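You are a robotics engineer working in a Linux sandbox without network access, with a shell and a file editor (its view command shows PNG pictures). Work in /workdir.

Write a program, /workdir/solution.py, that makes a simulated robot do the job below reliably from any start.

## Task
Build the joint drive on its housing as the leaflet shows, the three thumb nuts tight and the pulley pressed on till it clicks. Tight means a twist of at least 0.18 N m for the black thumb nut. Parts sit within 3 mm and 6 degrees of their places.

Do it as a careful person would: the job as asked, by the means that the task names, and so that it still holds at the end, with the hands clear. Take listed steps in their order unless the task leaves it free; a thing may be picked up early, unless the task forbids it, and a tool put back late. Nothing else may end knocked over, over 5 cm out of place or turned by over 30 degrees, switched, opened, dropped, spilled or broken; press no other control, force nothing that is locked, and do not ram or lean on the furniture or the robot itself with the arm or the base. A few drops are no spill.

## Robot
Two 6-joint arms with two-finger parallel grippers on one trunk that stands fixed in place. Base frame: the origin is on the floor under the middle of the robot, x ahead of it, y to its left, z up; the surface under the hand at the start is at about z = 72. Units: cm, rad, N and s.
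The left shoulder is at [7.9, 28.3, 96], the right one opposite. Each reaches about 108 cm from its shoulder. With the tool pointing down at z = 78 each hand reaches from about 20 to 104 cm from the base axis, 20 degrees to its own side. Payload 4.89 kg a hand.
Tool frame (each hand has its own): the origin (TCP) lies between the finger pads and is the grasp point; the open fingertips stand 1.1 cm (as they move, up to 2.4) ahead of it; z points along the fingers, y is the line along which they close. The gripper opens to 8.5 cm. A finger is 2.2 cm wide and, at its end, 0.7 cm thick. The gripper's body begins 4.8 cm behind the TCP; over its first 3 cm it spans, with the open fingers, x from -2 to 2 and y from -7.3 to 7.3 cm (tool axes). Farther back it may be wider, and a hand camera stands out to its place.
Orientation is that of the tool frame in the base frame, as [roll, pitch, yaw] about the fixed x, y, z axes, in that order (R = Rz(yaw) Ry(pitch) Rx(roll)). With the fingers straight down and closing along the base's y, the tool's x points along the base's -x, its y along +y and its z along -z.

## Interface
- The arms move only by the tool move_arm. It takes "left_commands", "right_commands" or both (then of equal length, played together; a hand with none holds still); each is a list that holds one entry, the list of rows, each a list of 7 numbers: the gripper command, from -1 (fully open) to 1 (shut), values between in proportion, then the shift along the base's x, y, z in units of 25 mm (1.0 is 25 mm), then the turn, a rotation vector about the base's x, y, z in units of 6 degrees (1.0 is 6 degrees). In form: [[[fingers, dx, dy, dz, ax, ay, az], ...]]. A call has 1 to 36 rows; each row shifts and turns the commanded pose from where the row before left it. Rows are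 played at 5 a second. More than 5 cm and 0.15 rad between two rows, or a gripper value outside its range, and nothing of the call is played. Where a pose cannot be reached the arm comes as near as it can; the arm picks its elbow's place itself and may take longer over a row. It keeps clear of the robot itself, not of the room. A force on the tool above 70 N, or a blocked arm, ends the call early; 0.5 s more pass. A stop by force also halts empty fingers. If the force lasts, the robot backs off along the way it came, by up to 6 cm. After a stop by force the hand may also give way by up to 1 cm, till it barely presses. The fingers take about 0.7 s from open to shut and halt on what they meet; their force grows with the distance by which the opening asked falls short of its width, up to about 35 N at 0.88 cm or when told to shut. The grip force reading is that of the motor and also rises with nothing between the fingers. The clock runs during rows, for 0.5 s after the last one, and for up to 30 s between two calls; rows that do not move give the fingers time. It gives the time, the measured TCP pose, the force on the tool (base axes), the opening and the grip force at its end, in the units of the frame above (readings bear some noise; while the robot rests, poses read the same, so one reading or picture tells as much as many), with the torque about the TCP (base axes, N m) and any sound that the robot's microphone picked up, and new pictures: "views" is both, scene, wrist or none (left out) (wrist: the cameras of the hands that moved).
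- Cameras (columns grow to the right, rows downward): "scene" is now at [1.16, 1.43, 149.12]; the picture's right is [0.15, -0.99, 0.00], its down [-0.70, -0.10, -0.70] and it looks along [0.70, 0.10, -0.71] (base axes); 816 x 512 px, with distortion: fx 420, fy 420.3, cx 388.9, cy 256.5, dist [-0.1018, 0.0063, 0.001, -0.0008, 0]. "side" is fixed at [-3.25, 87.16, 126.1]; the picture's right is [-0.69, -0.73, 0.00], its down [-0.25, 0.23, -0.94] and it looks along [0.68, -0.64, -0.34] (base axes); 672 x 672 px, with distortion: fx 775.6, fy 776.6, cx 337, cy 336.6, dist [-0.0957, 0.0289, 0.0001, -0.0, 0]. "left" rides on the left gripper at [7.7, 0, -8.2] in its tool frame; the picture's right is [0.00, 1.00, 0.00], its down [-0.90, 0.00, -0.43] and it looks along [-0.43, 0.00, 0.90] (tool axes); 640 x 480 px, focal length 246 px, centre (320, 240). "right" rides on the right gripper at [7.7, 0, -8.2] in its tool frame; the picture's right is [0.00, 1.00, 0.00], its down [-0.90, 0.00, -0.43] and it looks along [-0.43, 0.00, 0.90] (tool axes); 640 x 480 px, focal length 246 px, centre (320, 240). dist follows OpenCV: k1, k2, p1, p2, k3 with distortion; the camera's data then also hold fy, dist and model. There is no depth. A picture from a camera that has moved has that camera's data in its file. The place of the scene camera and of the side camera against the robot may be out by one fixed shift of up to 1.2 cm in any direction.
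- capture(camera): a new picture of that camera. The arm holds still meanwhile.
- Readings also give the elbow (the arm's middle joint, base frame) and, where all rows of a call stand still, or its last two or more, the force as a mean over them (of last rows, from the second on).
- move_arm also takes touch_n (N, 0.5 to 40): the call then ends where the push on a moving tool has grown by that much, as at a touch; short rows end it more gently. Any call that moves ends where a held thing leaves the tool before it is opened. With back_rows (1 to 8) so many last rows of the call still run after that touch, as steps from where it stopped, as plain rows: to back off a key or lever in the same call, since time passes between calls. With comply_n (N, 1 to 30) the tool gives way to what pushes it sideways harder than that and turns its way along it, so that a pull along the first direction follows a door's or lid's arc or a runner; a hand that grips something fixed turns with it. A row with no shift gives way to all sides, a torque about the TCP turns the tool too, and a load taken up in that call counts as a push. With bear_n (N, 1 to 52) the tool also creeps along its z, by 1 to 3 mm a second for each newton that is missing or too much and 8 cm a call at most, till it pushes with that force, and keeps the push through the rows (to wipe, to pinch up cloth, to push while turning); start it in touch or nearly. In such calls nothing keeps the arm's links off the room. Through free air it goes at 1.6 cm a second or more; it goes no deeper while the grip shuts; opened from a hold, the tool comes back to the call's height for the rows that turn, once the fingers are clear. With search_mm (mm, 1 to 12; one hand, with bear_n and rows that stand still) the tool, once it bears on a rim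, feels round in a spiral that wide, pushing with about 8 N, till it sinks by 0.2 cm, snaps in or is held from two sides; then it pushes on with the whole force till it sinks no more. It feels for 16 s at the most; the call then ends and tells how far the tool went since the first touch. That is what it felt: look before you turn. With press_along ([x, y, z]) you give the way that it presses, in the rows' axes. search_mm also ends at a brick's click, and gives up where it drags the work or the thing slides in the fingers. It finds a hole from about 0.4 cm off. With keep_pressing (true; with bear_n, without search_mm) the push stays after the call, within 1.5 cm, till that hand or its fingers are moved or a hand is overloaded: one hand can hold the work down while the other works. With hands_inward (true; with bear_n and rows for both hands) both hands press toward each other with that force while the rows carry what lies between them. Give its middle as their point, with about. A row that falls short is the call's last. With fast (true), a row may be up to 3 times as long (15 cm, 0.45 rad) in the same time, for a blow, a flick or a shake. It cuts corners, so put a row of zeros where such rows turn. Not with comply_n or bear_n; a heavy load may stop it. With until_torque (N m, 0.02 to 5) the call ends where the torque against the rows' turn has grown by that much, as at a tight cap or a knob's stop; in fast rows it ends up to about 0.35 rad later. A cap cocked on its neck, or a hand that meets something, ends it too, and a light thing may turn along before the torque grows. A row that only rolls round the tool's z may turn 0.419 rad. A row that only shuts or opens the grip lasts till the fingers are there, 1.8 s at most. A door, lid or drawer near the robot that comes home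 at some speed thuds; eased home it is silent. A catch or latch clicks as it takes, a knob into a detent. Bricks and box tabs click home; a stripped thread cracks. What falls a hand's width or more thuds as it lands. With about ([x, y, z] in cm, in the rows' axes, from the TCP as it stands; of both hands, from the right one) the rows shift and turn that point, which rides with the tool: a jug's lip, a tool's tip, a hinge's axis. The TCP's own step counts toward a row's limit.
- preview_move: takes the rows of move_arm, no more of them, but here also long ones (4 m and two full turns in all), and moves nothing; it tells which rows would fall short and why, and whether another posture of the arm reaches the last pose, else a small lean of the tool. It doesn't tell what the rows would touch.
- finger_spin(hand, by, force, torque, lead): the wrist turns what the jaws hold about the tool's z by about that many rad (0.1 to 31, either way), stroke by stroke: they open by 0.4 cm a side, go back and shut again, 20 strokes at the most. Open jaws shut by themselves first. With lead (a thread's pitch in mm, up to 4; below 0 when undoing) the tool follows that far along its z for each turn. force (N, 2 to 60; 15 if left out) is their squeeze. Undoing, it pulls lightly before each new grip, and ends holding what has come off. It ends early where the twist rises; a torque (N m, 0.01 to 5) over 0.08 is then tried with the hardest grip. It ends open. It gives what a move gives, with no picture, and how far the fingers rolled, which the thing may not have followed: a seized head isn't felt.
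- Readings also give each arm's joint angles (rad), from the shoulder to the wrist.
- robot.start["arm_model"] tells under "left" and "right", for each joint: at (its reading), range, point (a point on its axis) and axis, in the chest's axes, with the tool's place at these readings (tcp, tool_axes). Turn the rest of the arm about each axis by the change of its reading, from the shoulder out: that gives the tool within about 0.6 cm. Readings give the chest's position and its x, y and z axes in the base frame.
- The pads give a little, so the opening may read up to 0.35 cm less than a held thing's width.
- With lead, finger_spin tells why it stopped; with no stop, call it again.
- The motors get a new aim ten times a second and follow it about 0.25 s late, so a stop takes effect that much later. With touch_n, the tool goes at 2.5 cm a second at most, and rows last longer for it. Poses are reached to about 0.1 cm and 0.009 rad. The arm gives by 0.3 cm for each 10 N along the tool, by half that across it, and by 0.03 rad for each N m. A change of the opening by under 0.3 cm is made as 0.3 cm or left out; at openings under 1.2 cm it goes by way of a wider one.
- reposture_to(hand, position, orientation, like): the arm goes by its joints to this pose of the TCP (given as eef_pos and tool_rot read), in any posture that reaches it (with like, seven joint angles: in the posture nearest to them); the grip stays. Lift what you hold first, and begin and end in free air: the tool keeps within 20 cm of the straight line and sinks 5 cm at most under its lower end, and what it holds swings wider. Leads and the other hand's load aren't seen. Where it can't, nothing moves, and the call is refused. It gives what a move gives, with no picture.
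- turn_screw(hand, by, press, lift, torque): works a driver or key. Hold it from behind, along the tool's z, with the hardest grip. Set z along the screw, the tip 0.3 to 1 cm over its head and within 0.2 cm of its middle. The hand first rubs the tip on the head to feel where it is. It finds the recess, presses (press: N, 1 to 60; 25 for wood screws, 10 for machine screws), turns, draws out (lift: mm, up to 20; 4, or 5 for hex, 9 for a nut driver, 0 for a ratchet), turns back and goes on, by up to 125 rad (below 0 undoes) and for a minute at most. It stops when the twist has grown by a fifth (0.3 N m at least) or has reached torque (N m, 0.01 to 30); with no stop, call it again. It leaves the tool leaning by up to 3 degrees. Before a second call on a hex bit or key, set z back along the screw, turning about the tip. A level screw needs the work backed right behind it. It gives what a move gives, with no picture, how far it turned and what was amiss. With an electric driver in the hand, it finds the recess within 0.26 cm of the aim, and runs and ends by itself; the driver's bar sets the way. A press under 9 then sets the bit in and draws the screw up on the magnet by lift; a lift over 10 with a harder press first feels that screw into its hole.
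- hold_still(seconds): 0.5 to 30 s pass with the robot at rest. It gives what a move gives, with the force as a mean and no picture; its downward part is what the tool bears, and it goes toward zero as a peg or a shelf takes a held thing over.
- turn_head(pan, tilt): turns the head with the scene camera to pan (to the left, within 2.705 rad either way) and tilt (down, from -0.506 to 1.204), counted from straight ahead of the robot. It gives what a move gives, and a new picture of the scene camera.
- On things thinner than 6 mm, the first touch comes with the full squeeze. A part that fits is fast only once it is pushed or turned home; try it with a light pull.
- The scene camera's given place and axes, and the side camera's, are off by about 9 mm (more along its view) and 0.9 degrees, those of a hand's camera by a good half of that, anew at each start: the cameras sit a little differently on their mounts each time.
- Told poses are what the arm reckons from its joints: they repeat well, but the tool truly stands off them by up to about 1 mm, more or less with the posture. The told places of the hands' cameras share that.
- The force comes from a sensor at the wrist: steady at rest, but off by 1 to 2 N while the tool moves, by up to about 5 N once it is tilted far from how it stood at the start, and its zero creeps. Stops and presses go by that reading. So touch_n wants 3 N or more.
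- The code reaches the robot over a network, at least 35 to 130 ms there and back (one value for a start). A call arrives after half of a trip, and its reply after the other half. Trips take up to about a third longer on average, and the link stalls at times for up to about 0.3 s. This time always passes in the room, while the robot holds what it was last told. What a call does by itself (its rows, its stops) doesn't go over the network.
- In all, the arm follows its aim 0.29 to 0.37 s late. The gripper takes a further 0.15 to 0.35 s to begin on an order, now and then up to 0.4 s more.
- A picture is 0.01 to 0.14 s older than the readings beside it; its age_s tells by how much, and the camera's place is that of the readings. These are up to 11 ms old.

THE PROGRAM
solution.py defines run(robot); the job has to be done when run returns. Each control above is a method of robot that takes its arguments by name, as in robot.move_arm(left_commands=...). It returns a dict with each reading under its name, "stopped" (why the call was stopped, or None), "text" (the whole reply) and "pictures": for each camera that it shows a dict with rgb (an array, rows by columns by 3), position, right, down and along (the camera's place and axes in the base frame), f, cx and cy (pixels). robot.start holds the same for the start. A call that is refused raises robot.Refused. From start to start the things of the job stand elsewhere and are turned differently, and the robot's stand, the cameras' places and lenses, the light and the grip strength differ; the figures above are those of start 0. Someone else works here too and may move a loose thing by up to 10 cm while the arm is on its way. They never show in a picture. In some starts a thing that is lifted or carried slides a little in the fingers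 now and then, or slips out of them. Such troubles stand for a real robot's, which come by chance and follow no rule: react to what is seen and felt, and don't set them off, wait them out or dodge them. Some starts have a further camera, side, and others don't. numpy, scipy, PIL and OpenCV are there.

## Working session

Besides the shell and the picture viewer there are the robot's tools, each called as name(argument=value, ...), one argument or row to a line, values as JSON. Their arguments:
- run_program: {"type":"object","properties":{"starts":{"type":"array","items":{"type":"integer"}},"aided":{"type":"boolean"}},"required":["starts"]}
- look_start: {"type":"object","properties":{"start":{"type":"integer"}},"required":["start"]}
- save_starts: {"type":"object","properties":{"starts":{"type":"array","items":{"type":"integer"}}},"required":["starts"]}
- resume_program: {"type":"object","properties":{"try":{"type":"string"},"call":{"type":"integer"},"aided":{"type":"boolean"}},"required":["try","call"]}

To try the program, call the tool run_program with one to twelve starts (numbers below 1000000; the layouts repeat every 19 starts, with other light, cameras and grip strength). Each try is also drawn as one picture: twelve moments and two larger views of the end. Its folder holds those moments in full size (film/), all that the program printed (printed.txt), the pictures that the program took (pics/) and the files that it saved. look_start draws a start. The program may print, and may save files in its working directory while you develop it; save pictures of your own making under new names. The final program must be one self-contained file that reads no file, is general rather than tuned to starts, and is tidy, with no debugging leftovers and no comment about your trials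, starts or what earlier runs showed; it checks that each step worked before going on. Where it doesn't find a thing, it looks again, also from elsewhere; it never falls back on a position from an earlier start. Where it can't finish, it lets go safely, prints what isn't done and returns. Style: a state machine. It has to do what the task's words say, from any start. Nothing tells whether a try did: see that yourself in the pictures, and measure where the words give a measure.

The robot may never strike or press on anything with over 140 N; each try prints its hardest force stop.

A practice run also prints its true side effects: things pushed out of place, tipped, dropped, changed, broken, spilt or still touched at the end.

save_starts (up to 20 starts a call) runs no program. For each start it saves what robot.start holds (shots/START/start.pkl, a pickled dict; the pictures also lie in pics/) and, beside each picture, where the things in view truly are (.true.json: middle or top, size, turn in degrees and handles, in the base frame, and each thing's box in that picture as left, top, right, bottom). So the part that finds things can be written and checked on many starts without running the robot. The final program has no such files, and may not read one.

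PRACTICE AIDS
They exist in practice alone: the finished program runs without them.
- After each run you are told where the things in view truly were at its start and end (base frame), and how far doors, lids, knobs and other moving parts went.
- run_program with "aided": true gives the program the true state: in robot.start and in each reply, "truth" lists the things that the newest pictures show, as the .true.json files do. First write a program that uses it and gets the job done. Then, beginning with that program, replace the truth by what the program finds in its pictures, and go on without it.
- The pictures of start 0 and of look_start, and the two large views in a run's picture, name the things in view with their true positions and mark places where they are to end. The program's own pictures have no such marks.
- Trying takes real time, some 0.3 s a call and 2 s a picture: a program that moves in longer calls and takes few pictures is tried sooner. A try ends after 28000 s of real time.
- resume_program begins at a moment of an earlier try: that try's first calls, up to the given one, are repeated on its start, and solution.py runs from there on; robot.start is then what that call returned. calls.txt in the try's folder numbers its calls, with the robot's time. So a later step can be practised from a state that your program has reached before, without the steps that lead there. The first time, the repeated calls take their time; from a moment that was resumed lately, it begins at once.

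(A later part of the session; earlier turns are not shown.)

```bash
cd /workdir && cat src/60_job.py
```

```text
# ---------------------------------------------------------------- the job

SURVEY_SPOTS = ((66, 33), (66, 11), (86, 11), (86, 33))
SURVEY_SHIFTS = ((0, 0, 0), (-5, 5, -3), (-1, -6, -3), (-3, 9, 2))
VIEW_TURNS = (-1, 0, 1)
SEARCH_TURNS = (-1.6, 0, 1.6)
CALIBRATION_TURNS = ((0, 0, 1), (1.3, 0, 1), (-1.3, 0, 1), (0, 0.7, 2))
TRIAL_TWISTS = {"cam": (6, -6, 12, -12, 18, -18), "disc": (4, -4), "flange": (4, -4), "cover": (1.5, -1.5)}
SEATED_WITHIN = {"nut": 0.15, "pulley": 0.45}
OVER_PARTS = 4.5
FLAT = TAU / 8
FREE_SPIN = 5.2 * TAU
SNUG, TIGHT, TIGHT_ENOUGH = 0.1, 0.3, 0.23
MOST_SETBACKS, MOST_STATES = 8, 70


class Job:
    """The assembly as a state machine. Each state is a method that returns the next state."""

    def __init__(self, robot):
        self.robot = robot
        self.arms = [Arm(robot, "left"), Arm(robot, "right")]
        self.bench = Bench()
        self.planner = Planner(self.bench, self.arms)
        self.arm = None
        self.views = []
        self.calibrated = False
        self.surveys = 0
        self.survey_is_fresh = False
        self.drive_searched = True
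        self.setbacks = 0
        self.states = 0
        self.doubted_neighbours = False
        self.thing = None
        self.plan = None
        self.grip = None
        self.load = None
        self.seat = None
        self.misses = 0
        self.tightened = 0

    def run(self):
        state = self.survey
        while state:
            self.states += 1
            if self.setbacks > MOST_SETBACKS or self.states > MOST_STATES:
                state = self.give_up
            try:
                state = state()
            except (self.robot.Refused, ValueError, IndexError, QhullError) as error:
                for arm in self.arms:
                    arm.aim = arm.pose
                state = None if state == self.give_up else self.setback(f"{state.__name__}: {error}", self.recover)

    def setback(self, reason, state):
        """Notes what went wrong, and goes on with a state."""
        print(f"setback: {reason}")
        self.setbacks += 1
        return state

    def advance(self, news):
        """Notes that a step is done, and goes on to the next."""
        print(news)
        self.setbacks = self.states = 0
        self.survey_is_fresh = self.doubted_neighbours = False
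        self.bench.ruled_out.clear()
        return self.choose

    def steps_left(self):
        """The kinds of the parts still to mount, in the leaflet's order."""
        return [kind for kind, count in COUNTS.items() for _ in range(count)][len(self.bench.built):]

    def plan_transfer(self, preferred):
        self.plan = self.planner.transfer(self.thing, self.thing.shape.name == self.steps_left()[0], preferred)
        return self.plan

    # ------------------------------------------------------------ moves

    def travel(self, arm, goal, opening=None, floor=5.5):
        """Takes a hand, with what it holds, over the things on the bench to a stance. Tells whether it got there."""
        balls = [gripper_balls(arm.opening), gripper_balls(opening or arm.opening)]
        holding = self.load and arm is self.arm
        if holding:
            balls.append(load_balls(*self.load))
        columns = columns_of(self.bench.things(self.thing if holding else None))
        route = self.planner.route(arm, goal, np.concatenate(balls), columns, floor)
        if arm.move(*route, opening=opening, step=4.7, rest=1) == "out of reach":
            arm.move(goal, rest=1)
        return np.linalg.norm(arm.pose[:3, 3] - goal[:3]) < 0.5

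    def park(self, arm):
        if np.linalg.norm(arm.stance[:3] - arm.parking[:3]) > 1:
            self.travel(arm, arm.parking, floor=13)

    def use(self, arm):
        """Makes an arm the working one and gets the other out of its way."""
        for other in self.arms:
            if other is not arm:
                self.park(other)
        self.arm = arm

    def let_go(self, arm, rise):
        arm.set_fingers(max(arm.opening, 0.5) + RELEASE)
        arm.move(raised(arm.stance, rise), step=1.2, rest=1)
        self.load = None

    def loaded(self):
        """Whether what was picked up is still between the fingers."""
        return self.load is not None and self.arm.opening > 0.25

    def holds(self):
        """Whether the fingers stand as wide as the chosen grip."""
        return abs(self.arm.opening - self.grip.width + 0.1) < 0.4

    def measure_hold(self, view, rough):
        """The held part's pose in the hand by a view, starting from a rough pose in the base frame."""
        fit = refine([view], self.thing.shape, rough, (0.3, 0.3, 0.02, 0, 0, 0.15), spans=(4, 2, 1.5))
        DEBUG.append(("held " + self.thing.shape.name, (inv(view.tool) @ rough)[:3, 3], inv(view.tool) @ fit.pose, fit.score))
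        return Fit(inv(view.tool) @ fit.pose, fit.score)

    def lower(self, stance, start, force):
        """Feels down to a stance from some height above it. Tells how far above it the hand has come to rest."""
        self.arm.move(raised(stance, start), step=1.5, rest=1)
        self.arm.move(raised(stance, -0.45), step=0.2, touch_n=force)
        return self.arm.pose[2, 3] - stance[2]

    def stroke(self, yaw):
        """Screws the held nut down till the tool has a yaw. Tells whether the twist rose before that."""
        start = self.arm.unwound(self.arm.stance)
        angles = np.linspace(0, start[3] - yaw, 1 + math.ceil((start[3] - yaw) / 0.39))[1:]
        poses = [tool_frame(start - [0, 0, NUT_PITCH * angle / TAU, angle, 0]) for angle in angles]
        return bool(poses) and bool(self.arm.play(poses, {"until_torque": SNUG}))

    def regrip(self, spot, most_yaw):
        """Opens round a nut, goes to a spot, turns back by as many of its flats as a yaw allows and shuts again."""
        arm = self.arm
        arm.set_fingers(GRIPS["nut"].width + 1)
        yaw = arm.unwound(arm.stance)[3]
        back = FLAT * max(0, math.floor((most_yaw - yaw) / FLAT + 0.02))
        yaws = np.linspace(yaw, yaw + back, 1 + math.ceil(back / 0.4))
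        arm.play([tool_frame(np.r_[spot, angle, 0]) for angle in yaws], {})
        arm.set_fingers(0)

    def wind_up(self, idle):
        """Turns a snug nut on by small steps till it is tight or pries the fingers open. Gives the twist it bore."""
        arm, width, twist = self.arm, self.arm.opening, 0.0
        for _ in range(10):
            arm.move(arm.stance - [0, 0, 0, 0.11, 0], rest=2, until_torque=2 * TIGHT)
            twist = max(twist, arm.read("ft_torque")[2] - idle)
            if twist > TIGHT or abs(arm.opening - width) > 0.1:
                break
        return twist

    # ------------------------------------------------------------ states: finding things

    def survey(self):
        """Looks over the whole bench with both hand cameras, from other places each time."""
        dx, dy, dz = SURVEY_SHIFTS[self.surveys % len(SURVEY_SHIFTS)]
        self.surveys += 1
        self.views = []
        for arm in sorted(self.arms, key=lambda arm: arm is not self.arm):
            if self.arm:
                self.use(arm)
            for x, y in SURVEY_SPOTS:
                stance = np.array([x + dx, arm.side * (y + dy), self.bench.level + 26 + dz, 0, 0])
                self.travel(arm, stance, WIDE_OPEN, 13)
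                self.views.append((arm, arm.look()))
            self.arm = arm
        return self.recognise if self.calibrated else self.calibrate

    def calibrate(self):
        """Learns how each camera sits on its mount, and the bench's height, from views of the housing."""
        bench = self.bench
        bench.housing = bench.spot_housing([view for _, view in self.views])
        if bench.housing is None:
            return self.setback("the housing wasn't found", self.survey)
        levels = []
        for arm in sorted(self.arms, key=lambda arm: arm is not self.arm):
            self.use(arm)
            out = bench.housing[:2, 3] - arm.base[:2]
            middle = arm.base[:2] + out * min(1, 89 / np.linalg.norm(out))
            heading = arm.posture(np.r_[middle, bench.level + 14, 0, 0])[0]
            views, fits = [], []
            for turn, lean, back in CALIBRATION_TURNS:
                stance = np.r_[middle - polar(back, heading + turn), bench.level + 14, heading + turn, lean]
                self.travel(arm, stance, WIDE_OPEN, 10)
                views.append(arm.look())
                fits.append(fit_uncalibrated(views[-1], fits[0].pose if fits else bench.housing, not fits))
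            arm.correction, pose, error = calibrate(views, [fit.pose for fit in fits])
            DEBUG.append(("calibration", np.array([fit.score for fit in fits]), pose, error))
            if min(fit.score for fit in fits) < 0.4 or error > 0.4:
                arm.correction = np.eye(4)
                return self.setback("the views of the housing don't agree", self.survey)
            bench.housing = pose
            levels.append(pose[2, 3])
        bench.level = np.mean(levels)
        self.calibrated = True
        return self.recognise

    def recognise(self):
        for arm, view in self.views:
            view.correct(arm.correction)
        self.bench.recognise([view for _, view in self.views])
        self.survey_is_fresh, self.drive_searched = True, self.seat is None
        missing = [kind for kind in ("housing", *COUNTS) if self.bench.missing(kind)]
        if missing and (missing[0] == "housing" or self.setbacks < 2):
            return self.setback(f"not found: {', '.join(missing)}", self.survey)
        return self.choose

    def choose(self):
        """Picks the next step, and the part and the arm for it. Setting a thing down needs a fresh survey."""
        bench, steps = self.bench, self.steps_left()
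        if "nut" not in steps and self.tightened < COUNTS["nut"]:
            return self.tighten
        if not steps:
            return self.finish
        if bench.missing(steps[0]) and not self.drive_searched:
            return self.search_drive
        if not bench.built and not self.planner.workable(bench.housing[:2, 3]):
            things = [Thing(SHAPES["housing"], bench.housing)]
        else:
            things = [thing for thing in bench.loose if thing.shape.kind == steps[0]]
        hand = self.arm.stance[:2] if self.arm else bench.housing[:2, 3]
        side = self.arm.side if self.arm else 0
        things.sort(key=lambda thing: np.linalg.norm(thing.pose[:2, 3] - hand) - side * thing.pose[1, 3])
        if steps[0] == "nut":
            # Each mounted nut makes it harder to get at what stands beside the drive.
            things.sort(key=lambda thing: np.linalg.norm(thing.pose[:2, 3] - bench.housing[:2, 3]))
        in_the_way = [other for thing in things for other in sorted(bench.loose, key=lambda other: apart(thing, other))
                      if 0 < apart(thing, other) < thing.shape.radius + other.shape.radius + 3]
        for thing in things + in_the_way:
            self.thing = thing
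            if self.plan_transfer(self.arm):
                return self.look if self.plan.direct or self.survey_is_fresh else self.survey
        bench.ruled_out.clear()
        return self.setback(f"no {steps[0]} was found that can be taken", self.survey)

    def search_drive(self):
        """Looks at the drive from three sides for a part that may have fallen onto it."""
        bench, kind = self.bench, self.steps_left()[0]
        self.drive_searched = True
        views = [self.overview(turn, 0) for turn in SEARCH_TURNS]
        bench.follow_housing(views)
        thing = bench.find_fallen(views, kind)
        if not thing:
            return self.choose
        seat = bench.seat_of(thing)
        if seat is not None and kind not in SEATED_WITHIN:
            bench.built.append((thing.shape, seat))
            return self.advance(f"{kind} mounted: it fell into its seat")
        self.thing = thing
        bench.replace(None, thing)
        self.plan = self.planner.transfer(self.thing, False, self.arm)
        if not self.plan:
            return self.setback(f"the {kind} on the drive can't be taken", self.choose)
        self.use(self.plan.arm)
        return self.pick

    def look(self):
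        """Looks at the chosen thing from near, and at what stands round it."""
        bench, arm, name = self.bench, self.plan.arm, self.thing.shape.name
        self.use(arm)
        viewpoint = self.planner.viewpoint(arm, self.thing, VIEW_TURNS[self.surveys % len(VIEW_TURNS)])
        if not viewpoint or not self.travel(arm, viewpoint.stance, WIDE_OPEN):
            return self.setback(f"no view of the {name}", self.survey)
        view = arm.look()
        standing = upright(*self.thing.pose[:2, 3], bench.level, yaw_of(self.thing.pose))
        margin, seen = identify(Thing(self.thing.shape, standing), [view], bench.things(self.thing), 0.45)
        if margin < 0:
            bench.ruled_out.append(self.thing)
            return self.setback(f"the {name} isn't where it was", self.survey)
        bench.replace(self.thing, seen)
        self.thing = seen
        near = [thing for thing in bench.loose if 0 < apart(thing, seen) < 16]
        if not self.doubted_neighbours and not all(bench.still_there(view, thing) for thing in near):
            self.doubted_neighbours = True
            return self.setback(f"something near the {name} has moved", self.survey)
        if not self.plan_transfer(arm):
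            return self.setback(f"the {name} can't be taken", self.survey)
        return self.pick if self.plan.arm is arm else self.look

    # ------------------------------------------------------------ states: moving parts

    def pick(self):
        arm, grasp, shape = self.arm, self.plan.grasp, self.thing.shape
        self.grip = grasp.grip
        above = shape.height - self.grip.height + 1.2
        if not self.travel(arm, raised(grasp.stance, above), grasp.opening):
            return self.setback(f"the hand didn't get to the {shape.name}", self.recover)
        arm.move(grasp.stance, step=0.5, touch_n=6)
        if arm.pose[2, 3] > grasp.stance[2] + 0.25:
            arm.move(raised(arm.stance, above), step=1.2)
            return self.setback(f"the fingers met something at the {shape.name}", self.survey)
        arm.set_fingers(0)
        if not self.holds():
            self.let_go(arm, above)
            return self.setback(f"the {shape.name} isn't between the fingers", self.survey)
        view = arm.look()
        rough = inv(view.tool) @ self.thing.pose
        rough[1, 3] = 0
        fit = self.measure_hold(view, view.tool @ rough)
        hold = fit.pose if fit.score > 0.5 else rough
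        self.load = Thing(grasp.load.shape, hold @ inv(self.thing.pose) @ tool_frame(grasp.stance) @ grasp.load.pose)
        self.misses = 0
        return self.carry if self.plan.direct else self.set_down

    def set_down(self):
        """Stands the held thing on a free spot that both arms reach, or else puts it back."""
        arm, bench, name = self.arm, self.bench, self.thing.shape.name
        staging = self.planner.staging(arm, self.thing, self.load, self.grip.width)
        stance = staging.stance if staging else self.plan.grasp.stance
        thing = Thing(self.load.shape, staging.target) if staging else self.thing
        self.travel(arm, raised(stance, OVER_PARTS), floor=OVER_PARTS)
        if not self.loaded():
            return self.setback(f"the {name} slipped out of the fingers", self.recover)
        if not arm.move(raised(stance, 1.2), step=0.5, touch_n=6):
            arm.move(raised(stance, -0.6), step=0.2, touch_n=5)
        if arm.pose[2, 3] > stance[2] + 0.3 and not bench.blocked:
            bench.blocked.append(fixture(bench.level, thing.pose[None, :2, 3], thing.shape.radius + 2, 2.5))
            return self.setback(f"the {name} met something before it stood", self.set_down)
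        self.let_go(arm, thing.shape.height - GRIPS[thing.shape.name].height + 1.5)
        bench.replace(self.thing, thing)
        if not staging:
            return self.setback(f"no free spot for the {name}", self.survey)
        return self.survey if bench.blocked else self.choose

    def carry(self):
        """Brings the held part over a free seat."""
        arm, shape = self.arm, self.thing.shape
        options = self.planner.seatings(self.thing, self.load.pose)
        placing = best_of(self.planner.for_arm(arm, options, arm.unwound(arm.stance)[3]))
        if not placing:
            return self.setback(f"this hand can't seat the {shape.name}", self.set_down)
        self.seat = placing.target
        top = max([STUD_TOP] + [seat[2, 3] + part.height for part, seat in self.bench.built])
        arrived = self.travel(arm, raised(placing.stance, max(3.3, top + 0.9 - self.seat[2, 3])), floor=OVER_PARTS)
        if not self.holds():
            return self.setback(f"the {shape.name} slipped out of the fingers", self.recover)
        return self.align if arrived else self.setback(f"the {shape.name} didn't get to its seat", self.set_down)

    def align(self):
        """Sees in one picture where the housing stands and how the part sits in the hand."""
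        arm, bench, shape = self.arm, self.bench, self.thing.shape
        view = arm.look()
        fit = self.measure_hold(view, view.tool @ self.load.pose)
        change = inv(self.load.pose) @ fit.pose
        if fit.score < 0.45 or np.linalg.norm(change[:3, 3]) > 0.09:
            return self.setback(f"the {shape.name} has slid in the fingers", self.set_down)
        self.load = Thing(shape, self.load.pose @ upright(*change[:3, 3] / 2, yaw_of(change) / 2))
        before = bench.housing
        if not bench.follow_housing([view], [Thing(shape, view.tool @ self.load.pose)]):
            return self.setback("the housing isn't where it was", self.set_down)
        return self.carry if np.linalg.norm(bench.housing[:2, 3] - before[:2, 3]) > 1.0 else self.insert

    def insert(self):
        """Lowers the part into its seat by touch; where it meets a rim, it tries small twists and then feels round."""
        arm, kind = self.arm, self.thing.shape.kind
        limit, start = SEATED_WITHIN.get(kind, 0.17), 2.0
        for attempt, twist in enumerate(np.radians((0, *TRIAL_TWISTS.get(kind, ()), 0))):
            seat = upright(0, 0, 0, twist) @ self.seat if kind == "cam" else self.seat @ upright(0, 0, 0, twist)
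            stance = stance_for(self.bench.housing @ seat, self.load.pose)
            if attempt:
                arm.move(raised(arm.stance, 0.35))
            height = self.lower(stance, start, 10 if attempt else 7)
            DEBUG.append(("insert " + kind, np.degrees([twist]), seat, height))
            start = height + 0.35
            if height < limit or not self.holds():
                break
        else:
            arm.move(rest=3, bear_n=10, search_mm=3)
            height = arm.pose[2, 3] - stance[2]
            DEBUG.append(("search " + kind, np.array([0]), seat, height))
        if not self.holds():
            return self.setback(f"the {kind} slipped out of the fingers", self.recover)
        if height < limit:
            return {"nut": self.spin, "pulley": self.press}.get(kind, self.release)
        arm.move(raised(arm.stance, 2.5), step=0.8)
        self.misses += 1
        return self.setback(f"the {kind} didn't go in", self.carry if self.misses < 2 else self.set_down)

    def spin(self):
        """Runs the nut down its stud, short of its seat, where the housing would turn along."""
        arm, turned = self.arm, 0.0
        heading = arm.posture(arm.stance)[0]
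        start = np.r_[(arm.pose @ self.load.pose)[:2, 3], arm.pose[2, 3] + 0.1]
        for _ in range(8):
            yaw = arm.unwound(arm.stance)[3]
            snug = self.stroke(max(heading - WRIST_RANGE, yaw - (FREE_SPIN - turned)))
            turned += yaw - arm.unwound(arm.stance)[3]
            if snug or turned > FREE_SPIN - FLAT or not self.holds():
                break
            self.regrip(start - [0, 0, NUT_PITCH * turned / TAU], heading + WRIST_RANGE)
        yaw = arm.stance[3] + TAU / 16 - yaw_of(self.bench.housing)
        self.seat = upright(*self.seat[:2, 3], NUT_SEAT + 0.08, yaw)
        return self.release

    def press(self):
        """Pushes the pulley home on the flange's tip."""
        arm, home = self.arm, stance_for(self.bench.housing @ self.seat, self.load.pose)[2]
        for force in (28, 36, 44):
            arm.move(rest=10, bear_n=force)
            DEBUG.append(("press", np.array([force]), self.seat, arm.pose[2, 3] - home))
            if "snap" in arm.reading["text"] or "click" in arm.reading["text"]:
                return self.release
        if arm.pose[2, 3] < home + 0.08:
            return self.release
        return self.setback("the pulley didn't click", self.press)

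    def release(self):
        """Lets go of the seated part and sees that it has stayed."""
        arm, bench, shape = self.arm, self.bench, self.thing.shape
        self.let_go(arm, 4.5)
        bench.replace(self.thing, None)
        bench.built.append((shape, self.seat))
        if not self.sits(len(bench.built) - 1, arm.look()) and not self.sits(len(bench.built) - 1, self.overview()):
            bench.built.pop()
            return self.setback(f"the {shape.name} isn't on its seat", self.survey)
        return self.advance(f"{shape.name} mounted")

    def sits(self, index, view):
        """Whether a view shows a mounted part on its seat."""
        bench = self.bench
        bench.follow_housing([view])
        mounted = bench.mounted()
        shape, pose = mounted.pop(index)
        others = mounted + [Thing(SHAPES["housing"], bench.housing)]
        if shape.kind == "nut":
            pose = sweep(view, shape, pose, 0, others, shape.symmetry)
        fit = refine([view], shape, pose, (0.2, 0.2, 0, 0, 0, 0.1), others, spans=(4, 2, 1.5))
        DEBUG.append(("sits " + shape.name, np.array([0]), inv(pose) @ fit.pose, fit.score))
        return fit.score > 0.4 and np.linalg.norm(fit.pose[:2, 3] - pose[:2, 3]) < 0.3

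    def overview(self, turn=0.0, most_ahead=7):
        """A view of the drive from above."""
        arm, bench = self.arm, self.bench
        yaw = arm.posture(np.r_[bench.housing[:3, 3], 0, 0])[0] + turn
        for ahead in most_ahead - np.array((0, 3, 7, 11)):
            stance = np.r_[bench.housing[:2, 3] + polar(ahead, yaw), bench.level + 17, yaw, 0]
            if arm.reaches(stance):
                break
        self.travel(arm, stance, WIDE_OPEN)
        return arm.look()

    def tighten(self):
        """Turns the next nut tight while the other hand holds the drive down."""
        bench = self.bench
        index = [k for k, (shape, _) in enumerate(bench.built) if shape.kind == "nut"][self.tightened]
        bracing = self.planner.bracing(bench.mounted()[index])
        if not bracing:
            return self.setback("the drive can't be held while the nut is turned", self.survey)
        arm, holder = bracing.worker, bracing.holder
        self.use(arm)
        self.travel(arm, raised(grasp_stance(bench.mounted()[index], bracing.most_yaw - FLAT / 2), 4.5), 3.8)
        view = arm.look()
        before = bench.housing
        if not bench.follow_housing([view]):
            return self.setback("the housing isn't where it was", self.survey)
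        if np.abs(apply(bench.housing, PLACES["nut"]) - apply(before, PLACES["nut"])).max() > 0.7:
            return self.setback("the housing has shifted", self.tighten)
        shape, pose = bench.mounted()[index]
        fit = refine([view], shape, sweep(view, shape, pose, 0, period=shape.symmetry), (0.1, 0.1, 0.05, 0, 0, 0.2))
        DEBUG.append(("tighten nut", np.array([0]), inv(pose) @ fit.pose, fit.score))
        if fit.score < 0.4:
            return self.setback("the nut wasn't seen on its stud", self.survey)
        yaw = bracing.most_yaw - (bracing.most_yaw - yaw_of(fit.pose) - TAU / 16) % FLAT
        stance = grasp_stance(Thing(shape, pose), yaw)
        arm.move(raised(stance, 2), rest=1)
        arm.move(stance, step=0.5, touch_n=6)
        idle = arm.read("ft_torque")[2]
        arm.set_fingers(0)
        self.grip = GRIPS["nut"]
        twist = 0.0
        rest = np.r_[apply(bench.housing @ inv(before), bracing.stance[:3]), bracing.stance[3:]]
        if self.holds() and self.hold_down(holder, rest):
            for _ in range(10):
                snug = self.stroke(bracing.least_yaw)
                self.regrip(stance[:3], bracing.most_yaw)
                if snug and self.holds():
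                    twist = self.wind_up(idle)
                if twist > TIGHT_ENOUGH or not self.holds():
                    break
        arm.set_fingers(GRIPS["nut"].width + 1.2)
        self.withdraw(holder)
        arm.move(raised(arm.stance, 4.5), step=1.2)
        if twist <= TIGHT_ENOUGH:
            return self.setback("the nut didn't get tight", self.tighten)
        bench.built[index] = shape, upright(*bench.built[index][1][:2, 3], NUT_SEAT)
        self.tightened += 1
        return self.advance(f"nut tightened to {twist:.2f} N m")

    def hold_down(self, holder, stance):
        """Brings shut fingers in from the side and presses them on a nut's top. Tells whether they found it."""
        if not self.travel(holder, stance + np.r_[polar(-10, stance[3]), 5, 0, 0], 0.0, 12):
            return False
        holder.move(raised(stance, 1.5), step=2, rest=1)
        holder.move(raised(stance, -0.6), step=0.2, touch_n=4)
        DEBUG.append(("hold", np.array([0]), holder.pose, holder.pose[2, 3] - stance[2]))
        if abs(holder.pose[2, 3] - stance[2]) > 0.45:
            return False
        holder.move(rest=4, bear_n=18, press_along=[0, 0, -1], keep_pressing=True)
        return True

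    def withdraw(self, holder):
        if np.linalg.norm(holder.stance[:3] - holder.parking[:3]) > 1:
            holder.move(raised(holder.stance, 2), holder.stance + np.r_[polar(-10, holder.stance[3]), 5, 0, 0], step=2)
            self.park(holder)

    # ------------------------------------------------------------ states: ending

    def recover(self):
        """Empties the hand and gets it clear, to look at everything anew."""
        if self.loaded():
            return self.set_down
        if self.arm:
            self.let_go(self.arm, 4)
        return self.survey

    def finish(self):
        """Sees that the parts on top are still in place, and takes the hands away."""
        view = self.overview()
        amiss = [shape.name for k, (shape, _) in enumerate(self.bench.built)
                 if shape.kind in ("cover", "nut", "pulley") and not self.sits(k, view)]
        self.park(self.arm)
        print(f"not seen in place at the end: {', '.join(amiss)}" if amiss else "the joint drive is built")

    def give_up(self):
        if self.loaded():
            self.set_down()
        for arm in self.arms:
            if np.linalg.norm(arm.stance[:3] - arm.parking[:3]) > 1:
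                self.let_go(arm, 4)
                self.park(arm)
        print(f"not done: mounting {', '.join(self.steps_left()) or 'nothing'}; "
              f"tightening {COUNTS['nut'] - self.tightened} nuts")


def run(robot):
    Job(robot).run()
```

```bash
cd /workdir && cat src/50_plan.py src/40_arm.py
```

```text
# ---------------------------------------------------------------- planning

# How a shape is held: across which width, with the fingertips how far above its foot, at which yaws against its own,
# and how far ahead of its middle the fingers may close.
Grip = namedtuple("Grip", "width height yaws offsets")
GRIPS = {
    "housing": Grip(0.8, 5.7, turns(4), (0,)),
    "cam": Grip(1.92, 0.2, turns(24), (0,)),
    "bearing": Grip(3.2, 0.2, turns(24), (0,)),
    "pin": Grip(1.0, 1.4, turns(24), (0, 0.3, -0.3, 0.45, -0.45)),
    "lying pin": Grip(1.0, 0.15, turns(2), (0.7, -0.7)),
    "disc": Grip(5.4, 1.6, turns(6), (0,)),
    "flange": Grip(2.4, 1.5, turns(24), (0,)),
    "cover": Grip(3.8, 0.75, turns(24), (0,)),
    "nut": Grip(2.4, 0.9, turns(8) + TAU / 16, (0,)),
    "lying nut": Grip(2.4, 0.15, turns(2), (0, 0.3, -0.3)),
    "leaning nut": Grip(2.4, 0.15, turns(2), (0, 0.3, -0.3)),
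    "upturned nut": Grip(2.4, 0.15, turns(8), (0, 0.5, -0.5)),
    "pulley": Grip(3.6, 0.2, turns(24), (0,)),
}
# Grips for a thing in a tight spot that is only to be set down elsewhere: a round one at any yaw and off its middle,
# a lying pin by its ends.
ROUGH_GRIPS = {name: GRIPS[name]._replace(yaws=turns(32), offsets=(0, 0.4, -0.4))
               for name in ("cam", "bearing", "flange", "cover", "nut", "pulley")}
ROUGH_GRIPS["lying pin"] = Grip(2.4, 0.15, turns(2) + TAU / 4, (0, 0.4, -0.4, 0.8, -0.8))
TIPPING_LEANS, REACHING_LEANS = (-0.96, -0.79, -0.54, 0.54, 0.61, 0.79), np.arange(0, 0.8, 0.125)
RELEASE = 0.8
HOLDER_TIP = (0.98, 0, 2.26)
CAMERA_PLACE = (7.7, 0, -8.2)

Grasp = namedtuple("Grasp", "merit stance grip opening load")
Placing = namedtuple("Placing", "merit stance target")
Transfer = namedtuple("Transfer", "merit arm grasp direct")
Bracing = namedtuple("Bracing", "merit worker least_yaw most_yaw holder stance")


def best_of(options):
    return max(options, key=lambda option: option.merit, default=None)


def gripper_balls(opening):
    """Balls (x, y, z, r) that fill the gripper, in the tool frame."""
    half, tip = opening / 2, tip_reach(opening)
    side = [(x, half + 0.33, tip - back, 0.33) for back in (0.33, 1.2, 2.4) for x in np.linspace(-0.75, 0.75, 5)]
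    side += [(x, half + 0.75, tip - back, 0.5) for back in (1.2, 2.3, 3.4) for x in (-0.5, 0, 0.5)]
    side += [(0, half + 1.5, tip - 5.7, 1.8), (0, 2.5, -6.8, 2.0), (0, 3.8 + 0.35 * half, -6.8, 2.0)]
    middle = [(0, 0, -6.8, 2.0), (0, 0, -12, 3.8), (0, 0, -18, 4.5), (0, 0, -25, 5.5),
              (-3.3, 0, -10.2, 2.1), (5.0, 0, -11, 2.3), (8.1, 0, -10, 2.3)]
    return np.r_[side, np.array(side) * [1, -1, 1, 1], middle]


def load_balls(shape, in_hand):
    """Balls that stand for a held thing, in the tool frame."""
    x, y, radius, low, _ = shape.columns.T
    return np.c_[apply(in_hand, np.c_[x, y, low + radius]), radius]


def placed(balls, stance):
    return np.c_[apply(tool_frame(stance), balls[:, :3]), balls[:, 3]]


def gaps(balls, columns):
    """The sideways and the upward gap between each ball and each column that is near."""
    columns = columns[np.linalg.norm(columns[:, :2] - balls[0, :2], axis=1) < 32]
    sideways = np.linalg.norm(balls[:, None, :2] - columns[:, :2], axis=-1) - balls[:, 3:] - columns[:, 2]
    return sideways, (balls[:, 2] - balls[:, 3])[:, None] - columns[:, 4]


def stance_for(target, in_hand):
    """The stance that brings a held thing to a pose."""
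    stance = stance_of(target @ inv(in_hand))
    stance[:3] += target[:3, 3] - apply(tool_frame(stance), in_hand[:3, 3])
    return stance


def grasp_stance(thing, yaw, lean=0.0, offset=0.0, grips=GRIPS):
    """The stance in which the fingers close on a thing; when they lean against its axis, their lower corners do."""
    grip = grips[thing.shape.name]
    corner = 0.45 * np.clip(lean / 0.35, -1, 1)
    height = grip.height + 0.4 + (0.7 - abs(corner)) * abs(math.sin(lean))
    slant = thing.pose @ upright(0, 0, 0, -yaw_of(thing.pose))
    stance = np.r_[0, 0, 0, stance_of(slant @ tool_frame((0, 0, 0, yaw, lean)))[3:]]
    stance[:3] = (apply(slant, np.r_[polar(offset, yaw), height])
                  - apply(tool_frame(stance), (corner, 0, tip_reach(grip.width) - 0.4)))
    return stance


def raised(stance, height):
    return stance + [0, 0, height, 0, 0]


class Planner:
    """Chooses arms, stances and routes that keep clear of what stands on the bench."""

    def __init__(self, bench, arms):
        self.bench, self.arms = bench, arms

    def clearance(self, stance, openings, columns):
        """The gripper's least sideways gap at a stance; below zero if it would meet something or the bench."""
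        balls = placed(np.concatenate([gripper_balls(opening) for opening in openings]), stance)
        if (balls[:, 2] - 1.2 * balls[:, 3]).min() < self.bench.level:
            return -1.0
        sideways, upward = gaps(balls, columns)
        return sideways[upward < 0.3 * balls[:, 3:]].min(initial=9.0)

    def safe_height(self, stance, balls, columns, floor):
        """The least height of the TCP at which all balls stay above a floor and above what is near them."""
        balls = placed(balls, stance)
        sideways, upward = gaps(balls, columns)
        over_floor = (balls[:, 2] - balls[:, 3]).min() - self.bench.level - floor
        return stance[2] - min(over_floor, upward[sideways < 1.5].min(initial=99) - 0.9)

    def route(self, arm, goal, balls, columns, floor):
        """Stances that lead up, over whatever is in the way, and down to a goal, all within the arm's reach."""
        start, goal = arm.unwound(arm.stance), arm.unwound(goal)
        leg = goal - start
        count = math.ceil(max(np.linalg.norm(leg[:2]) / 3.5, np.linalg.norm(leg[3:]) / 0.135, 0.1))
        path = np.linspace(start, goal, count + 1)
        for stance in path[1:-1]:
            stance[:2] += unit(arm.base[:2] - stance[:2]) * max(0.0, 0.5 - arm.posture(raised(stance, 6))[1])
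        needed = np.array([self.safe_height(stance, balls, columns, floor) for stance in path])
        needed[[0, -1]] = np.maximum(needed[[0, -1]], (start[2], goal[2]))
        steps_between = np.abs(np.arange(count + 1)[:, None] - np.arange(count + 1))
        path[:, 2] = (needed - 2.8 * np.maximum(steps_between - 1, 0)).max(1)
        return [*path, goal]

    def viewpoint(self, arm, thing, liked_turn):
        """A stance from which the camera sees a thing from near and from straight above, as far as possible."""
        shape, spot = thing.shape, thing.pose[:3, 3]
        columns, hiding = columns_of(self.bench.things()), columns_of(self.bench.things(thing))
        points, balls = apply(thing.pose, shape.rims[:, 12::3].reshape(-1, 3)), gripper_balls(WIDE_OPEN)
        heading = arm.posture(np.r_[spot, 0, 0])[0]
        options = []
        for turn, ahead, lean in itertools.product(np.linspace(-1.5, 1.5, 7), (7.7, 4, 0, -4, -8, -12), (0, 0.3)):
            stance = np.r_[spot[:2] + polar(ahead, heading + turn), spot[2], heading + turn, lean]
            stance[2] = self.safe_height(stance, balls, columns, spot[2] - self.bench.level + 5.5 + 0.4 * shape.radius)
            if arm.reaches(stance):
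                tool = tool_frame(stance)
                eye = apply(tool, CAMERA_PLACE)
                seen = unhidden(tool, WIDE_OPEN, eye, points, hiding).mean()
                cost = np.linalg.norm(eye - spot) + np.linalg.norm(eye[:2] - spot[:2]) + 2 * abs(turn - liked_turn)
                options.append(Placing(40 * seen - cost, stance, None))
        return best_of(options)

    def grasps(self, thing, leans, righting=False, grips=GRIPS):
        """The ways to close the fingers on a thing without meeting anything else, and so to right it, if asked."""
        shape, grip = thing.shape, grips.get(thing.shape.name)
        if not grip or righting and not shape.righted:
            return
        columns = columns_of(self.bench.things(thing))
        for turn, lean, offset in itertools.product(grip.yaws, leans, grip.offsets):
            stance = grasp_stance(thing, yaw_of(thing.pose) + turn, lean, offset, grips)
            if not any(arm.reaches(stance) for arm in self.arms):
                continue
            hold = inv(tool_frame(stance)) @ thing.pose @ upright(0, 0, 0, 0 if shape.symmetry else turn)
            loads = [Thing(shape.righted, hold @ stand) for stand in shape.stands] if righting else [Thing(shape, hold)]
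            loads = [load for load in loads if self.can_stand(load, grip.width)]
            for play in (1.8, 1.0):
                clear = self.clearance(stance, (grip.width, grip.width + play), columns)
                if clear > 0.2:
                    merit = min(clear, 1.2) + 0.5 * play - 0.6 * abs(offset) - 2 * abs(lean) - 10 * abs(hold[1, 2])
                    yield from (Grasp(merit, stance, grip, grip.width + play, load) for load in loads)

    def can_stand(self, load, width):
        """Whether the fingers meet a thing at about one height, and can stand it on the bare bench."""
        stance = stance_for(upright(0, 0, self.bench.level), load.pose)
        return (abs(load.pose[1, 2]) * width < 0.7 and -1 < stance[4] < 0.8
                and self.clearance(stance, (width,), np.zeros((0, 5))) > 0)

    def seatings(self, thing, in_hand):
        """The ways to bring a held part to a free seat on the housing without meeting anything else."""
        kind, width = thing.shape.kind, GRIPS[thing.shape.name].width
        columns = columns_of(self.bench.things(thing))
        keyed = thing.shape.symmetry and kind != "nut"
        yaws = turns(round(TAU / thing.shape.symmetry) if keyed else 28)
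        options = []
        for place, yaw in itertools.product(self.bench.open_places(kind), yaws):
            stance = stance_for(self.bench.housing @ upright(*place, yaw), in_hand)
            clear = self.clearance(raised(stance, 0.15), (width, width + RELEASE), columns)
            if clear > 0:
                options.append(Placing(4 * min(clear, 0.6), stance, upright(*place, yaw)))
        return options

    def for_arm(self, arm, options, from_yaw=None):
        """The options that an arm can reach, marked down for how far its wrist has to turn."""
        for option in options:
            if arm.reaches(option.stance, 0.5) and arm.reaches(raised(option.stance, 4.5), 0.2):
                heading, spare, _ = arm.posture(option.stance)
                yaw = arm.unwound(option.stance)[3]
                turning = 0.15 * abs(yaw - heading) + (0 if from_yaw is None else 0.08 * abs(yaw - from_yaw))
                yield option._replace(merit=option.merit - turning + 0.15 * min(spare, 3))

    def transfer(self, thing, due, preferred):
        """How to take a thing: to its seat if it is due and one arm can, else to be set down, upright and in reach."""
        for options in (self.direct(thing) if due else (), self.staged(thing, TIPPING_LEANS, True),
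                        self.staged(thing, REACHING_LEANS), self.staged(thing, REACHING_LEANS, grips=ROUGH_GRIPS)):
            best = best_of(option._replace(merit=option.merit + 0.6 * (option.arm is preferred)) for option in options)
            if best:
                return best
        return None

    def direct(self, thing):
        grasps, seatings = list(self.grasps(thing, (0,))), {}
        for arm in self.arms:
            for grasp in self.for_arm(arm, grasps):
                key = tuple(grasp.load.pose.round(2).ravel())
                if key not in seatings:
                    seatings[key] = self.seatings(thing, grasp.load.pose)
                if (arm, key) not in seatings:
                    seatings[arm, key] = best_of(self.for_arm(arm, seatings[key]))
                if seatings[arm, key]:
                    yield Transfer(grasp.merit + seatings[arm, key].merit, arm, grasp, True)

    def staged(self, thing, leans, righting=False, grips=GRIPS):
        grasps = list(self.grasps(thing, leans, righting, grips))
        for arm in self.arms:
            for grasp in sorted(self.for_arm(arm, grasps), key=lambda grasp: -grasp.merit)[:6]:
                if self.staging(arm, thing, grasp.load, grasp.grip.width):
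                    yield Transfer(grasp.merit, arm, grasp, False)
                    break

    def workable(self, spots, limit=90.1):
        """Whether a housing at these spots has its middle in reach of both arms and each stud in reach of one."""
        bases = np.array([arm.base[:2] for arm in self.arms])
        middles = np.linalg.norm(spots[..., None, :] - bases, axis=-1)
        studs = np.linalg.norm((spots[..., None, :] + polar(POST_RING, turns(12)))[..., None, :] - bases, axis=-1)
        return (middles.max(-1) < limit + 1.5) & (studs.min(-1).max(-1) < limit) & (middles.min(-1) > 58)

    def staging(self, arm, thing, load, width):
        """Where to stand a held thing on the bench so that both arms can get at it."""
        (shape, in_hand), bench = load, self.bench
        spots = np.mgrid[53:88:1.5, -30:30.1:1.5].reshape(2, -1).T
        spots = spots[self.workable(spots, 87) & (bench.inset(spots) > shape.radius + 5)]
        room = bench.room(spots, thing) - shape.radius
        merits = np.minimum(room, 4.5) - 0.06 * np.linalg.norm(spots - thing.pose[:2, 3], axis=1)
        if shape.kind != "housing":
            merits -= 0.4 * np.maximum(14 + shape.radius - np.linalg.norm(spots - bench.housing[:2, 3], axis=1), 0)
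        columns = columns_of(bench.things(thing))
        for k in [k for k in np.argsort(-merits) if room[k] > 0.8][:12]:
            options = []
            for yaw in turns(16):
                target = upright(*spots[k], bench.level, yaw)
                stance = stance_for(target, in_hand)
                clear = self.clearance(raised(stance, 0.2), (width, width + RELEASE), columns)
                if clear > 0.4:
                    options.append(Placing(min(clear, 1.5), stance, target))
            for choice in sorted(self.for_arm(arm, options), key=lambda choice: -choice.merit):
                if not shape.righted or self.can_right(Thing(shape, choice.target)):
                    return choice
        return None

    def can_right(self, thing):
        grasps = list(self.grasps(thing, TIPPING_LEANS, True))
        return any(next(self.for_arm(arm, grasps), None) for arm in self.arms)

    def bracing(self, nut):
        """How one hand holds the drive down by another nut, and through which yaws the other can turn this one."""
        others = [thing for thing in self.bench.mounted() if thing.shape.kind == "nut" and apart(thing, nut) > 1]
        columns, options = columns_of(self.bench.things()), []
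        for (worker, holder), other, swing in itertools.product(
                (self.arms, self.arms[::-1]), others, np.radians(np.arange(30, 121, 15))):
            stance = np.array([0, 0, 0, -holder.side * swing, TAU / 8])
            stance[:3] = apply(other.pose, (0, 0, other.shape.height)) - apply(tool_frame(stance), HOLDER_TIP)
            if not holder.reaches(stance) or not holder.reaches(raised(stance, 4)):
                continue
            if self.clearance(raised(stance, 0.5), (0,), columns) < 0.3:
                continue
            holding = placed(gripper_balls(0), stance)
            heading = worker.posture(grasp_stance(nut, 0.0))[0]
            yaws, spaces = heading + np.linspace(-2.7, 2.7, 28), []
            for yaw in yaws:
                turning = placed(gripper_balls(3.5), grasp_stance(nut, yaw))
                gap = np.linalg.norm(turning[:, None, :3] - holding[:, :3], axis=-1) - turning[:, 3:] - holding[:, 3]
                spaces.append(gap.min() if worker.reaches(grasp_stance(nut, yaw), 0.4) else -1)
            for first in range(len(yaws) - 16):
                space = min(spaces[first:first + 17])
                if space > 1.5:
                    merit = min(space, 5) - 1.5 * abs(swing - 1.3) - 0.2 * abs(yaws[first + 8] - heading)
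                    options.append(Bracing(merit, worker, yaws[first], yaws[first + 16], holder, stance))
        return best_of(options)


# ---------------------------------------------------------------- the arms

WIDE_OPEN = 8.5
WRIST_RANGE = 2.9
ROW_UNITS = np.repeat([2.5, math.radians(6)], 3)


class Arm:
    """One arm with its gripper and camera. It keeps track of the commanded pose, since rows are relative."""

    def __init__(self, robot, name):
        self.robot, self.name, self.reading = robot, name, robot.start
        model = robot.start["arm_model"][name]
        joints, tcp = np.array(model["point"]), np.array(model["tcp"])
        self.base = joints[0] + robot.start["chest position"]
        self.side_step = (tcp - joints[0]) @ model["axis"][1]
        self.span = sum(np.linalg.norm(np.cross(joints[b] - joints[a], model["axis"][1])) for a, b in ((1, 3), (3, 4)))
        self.wrist_link = abs((tcp - joints[5]) @ model["axis"][5])
        self.tool_length = abs((tcp - joints[5]) @ model["axis"][6])
        self.aim = self.pose
        self.asked_opening = WIDE_OPEN
        self.mounts = []
        self.correction = np.eye(4)
        self.side = math.copysign(1, self.base[1])
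        self.parking = np.array([43, 52 * self.side, 100, 0, 0])

    def read(self, key):
        return np.array(self.reading[f"{self.name}_{key}"], float)

    @property
    def pose(self):
        return frame(self.read("eef_pos"), Rotation.from_euler("xyz", self.read("tool_rot")).as_rotvec())

    @property
    def stance(self):
        return stance_of(self.aim)

    @property
    def opening(self):
        return float(self.read("opening"))

    def posture(self, stance):
        """The arm's heading, the reach it has to spare and the wrist's roll at a stance."""
        tool = tool_frame(stance)
        wrist = tool[:3, 3] - self.tool_length * tool[:3, 2] - self.base
        out = max(math.hypot(wrist[0], wrist[1]), abs(self.side_step))
        heading = math.atan2(wrist[1], wrist[0]) - math.asin(self.side_step / out)
        link = unit(np.cross(tool[:3, 2], [-math.sin(heading), math.cos(heading), 0]))
        elbow_span = math.sqrt(max(0.0, ((wrist - self.wrist_link * link) ** 2).sum() - self.side_step ** 2))
        return heading, self.span - elbow_span, math.atan2(link @ tool[:3, 1], -link @ tool[:3, 0])

    def reaches(self, stance, spare=0.7):
        """Whether the arm can take a stance, well clear of the other hand at its parking place."""
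        heading, left_over, roll = self.posture(stance)
        return (spare < left_over < 52 and max(abs(roll), abs(wrap(stance[3] - heading))) < WRIST_RANGE
                and np.linalg.norm(stance[:2] - self.parking[:2] * [1, -1]) > 24)

    def unwound(self, stance):
        """The stance with its yaw counted the way round that the wrist can turn."""
        heading = self.posture(stance)[0]
        return np.array([*stance[:3], heading + wrap(stance[3] - heading), stance[4]])

    def move(self, *stances, opening=None, step=4.5, rest=0, **options):
        """Goes through stances in rows of at most step cm, then rests for some rows. Tells why it stopped, if so."""
        if opening is not None:
            self.asked_opening = min(opening, WIDE_OPEN)
        path, here = [], self.unwound(self.stance)
        for there in map(self.unwound, stances):
            leg = there - here
            count = max(1, math.ceil(max(np.linalg.norm(leg[:3]) / step, np.linalg.norm(leg[3:]) / 0.14)))
            path += [tool_frame(here + leg * k / count) for k in range(1, count + 1)]
            here = there
        path += [path[-1] if path else self.aim] * rest
        for first in range(0, len(path), 36):
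            stopped = self.play(path[first:first + 36], options)
            if stopped:
                return stopped
        return None

    def play(self, poses, options):
        """Plays one row to each pose, and notes where that leaves the commanded pose. Tells why it stopped, if so."""
        poses = [self.aim] + poses
        fingers = float(1 - 2 * self.asked_opening / WIDE_OPEN)
        rows = [[fingers, *(step_between(a, b) / ROW_UNITS).tolist()] for a, b in zip(poses, poses[1:])]
        self.reading = self.robot.move_arm(**{f"{self.name}_commands": [rows]}, **options)
        stopped = self.reading["stopped"] or ("out of reach" if "out of reach" in self.reading["text"] else None)
        self.aim = poses[-1]
        if stopped and "as far along as the tool got" in stopped:
            self.aim = self.nearest_on(poses)
        elif stopped or "bear_n" in options:
            self.aim = self.pose
        elif np.linalg.norm(self.read("contact_force")) < 2.5:
            gap = step_between(self.aim, self.pose)
            self.aim = stepped(self.aim, gap * (1.0 if np.linalg.norm(gap[:3]) > 0.25 else 0.2))
        return stopped

    def nearest_on(self, poses):
        """The pose on a played path where the tool has come to rest."""
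        here, options = self.pose, []
        for a, b in zip(poses, poses[1:]):
            leg, gap = step_between(a, b), step_between(a, here)
            share = np.clip(gap @ leg / max(leg @ leg, 1e-9), 0, 1)
            options.append((np.linalg.norm(gap - share * leg), stepped(a, share * leg)))
        return min(options, key=lambda option: option[0])[1]

    def set_fingers(self, opening):
        """Opens or shuts the fingers and waits till they are there."""
        return self.move(opening=opening, rest=1)

    def look(self):
        """Takes a picture. The camera's told place on the tool is averaged over all pictures, against the noise."""
        picture = self.robot.capture(camera=self.name)["pictures"][self.name]
        self.mounts.append(inv(self.pose) @ camera_pose(picture))
        return View(picture, mean_pose(self.mounts), self.opening, self.correction)
```

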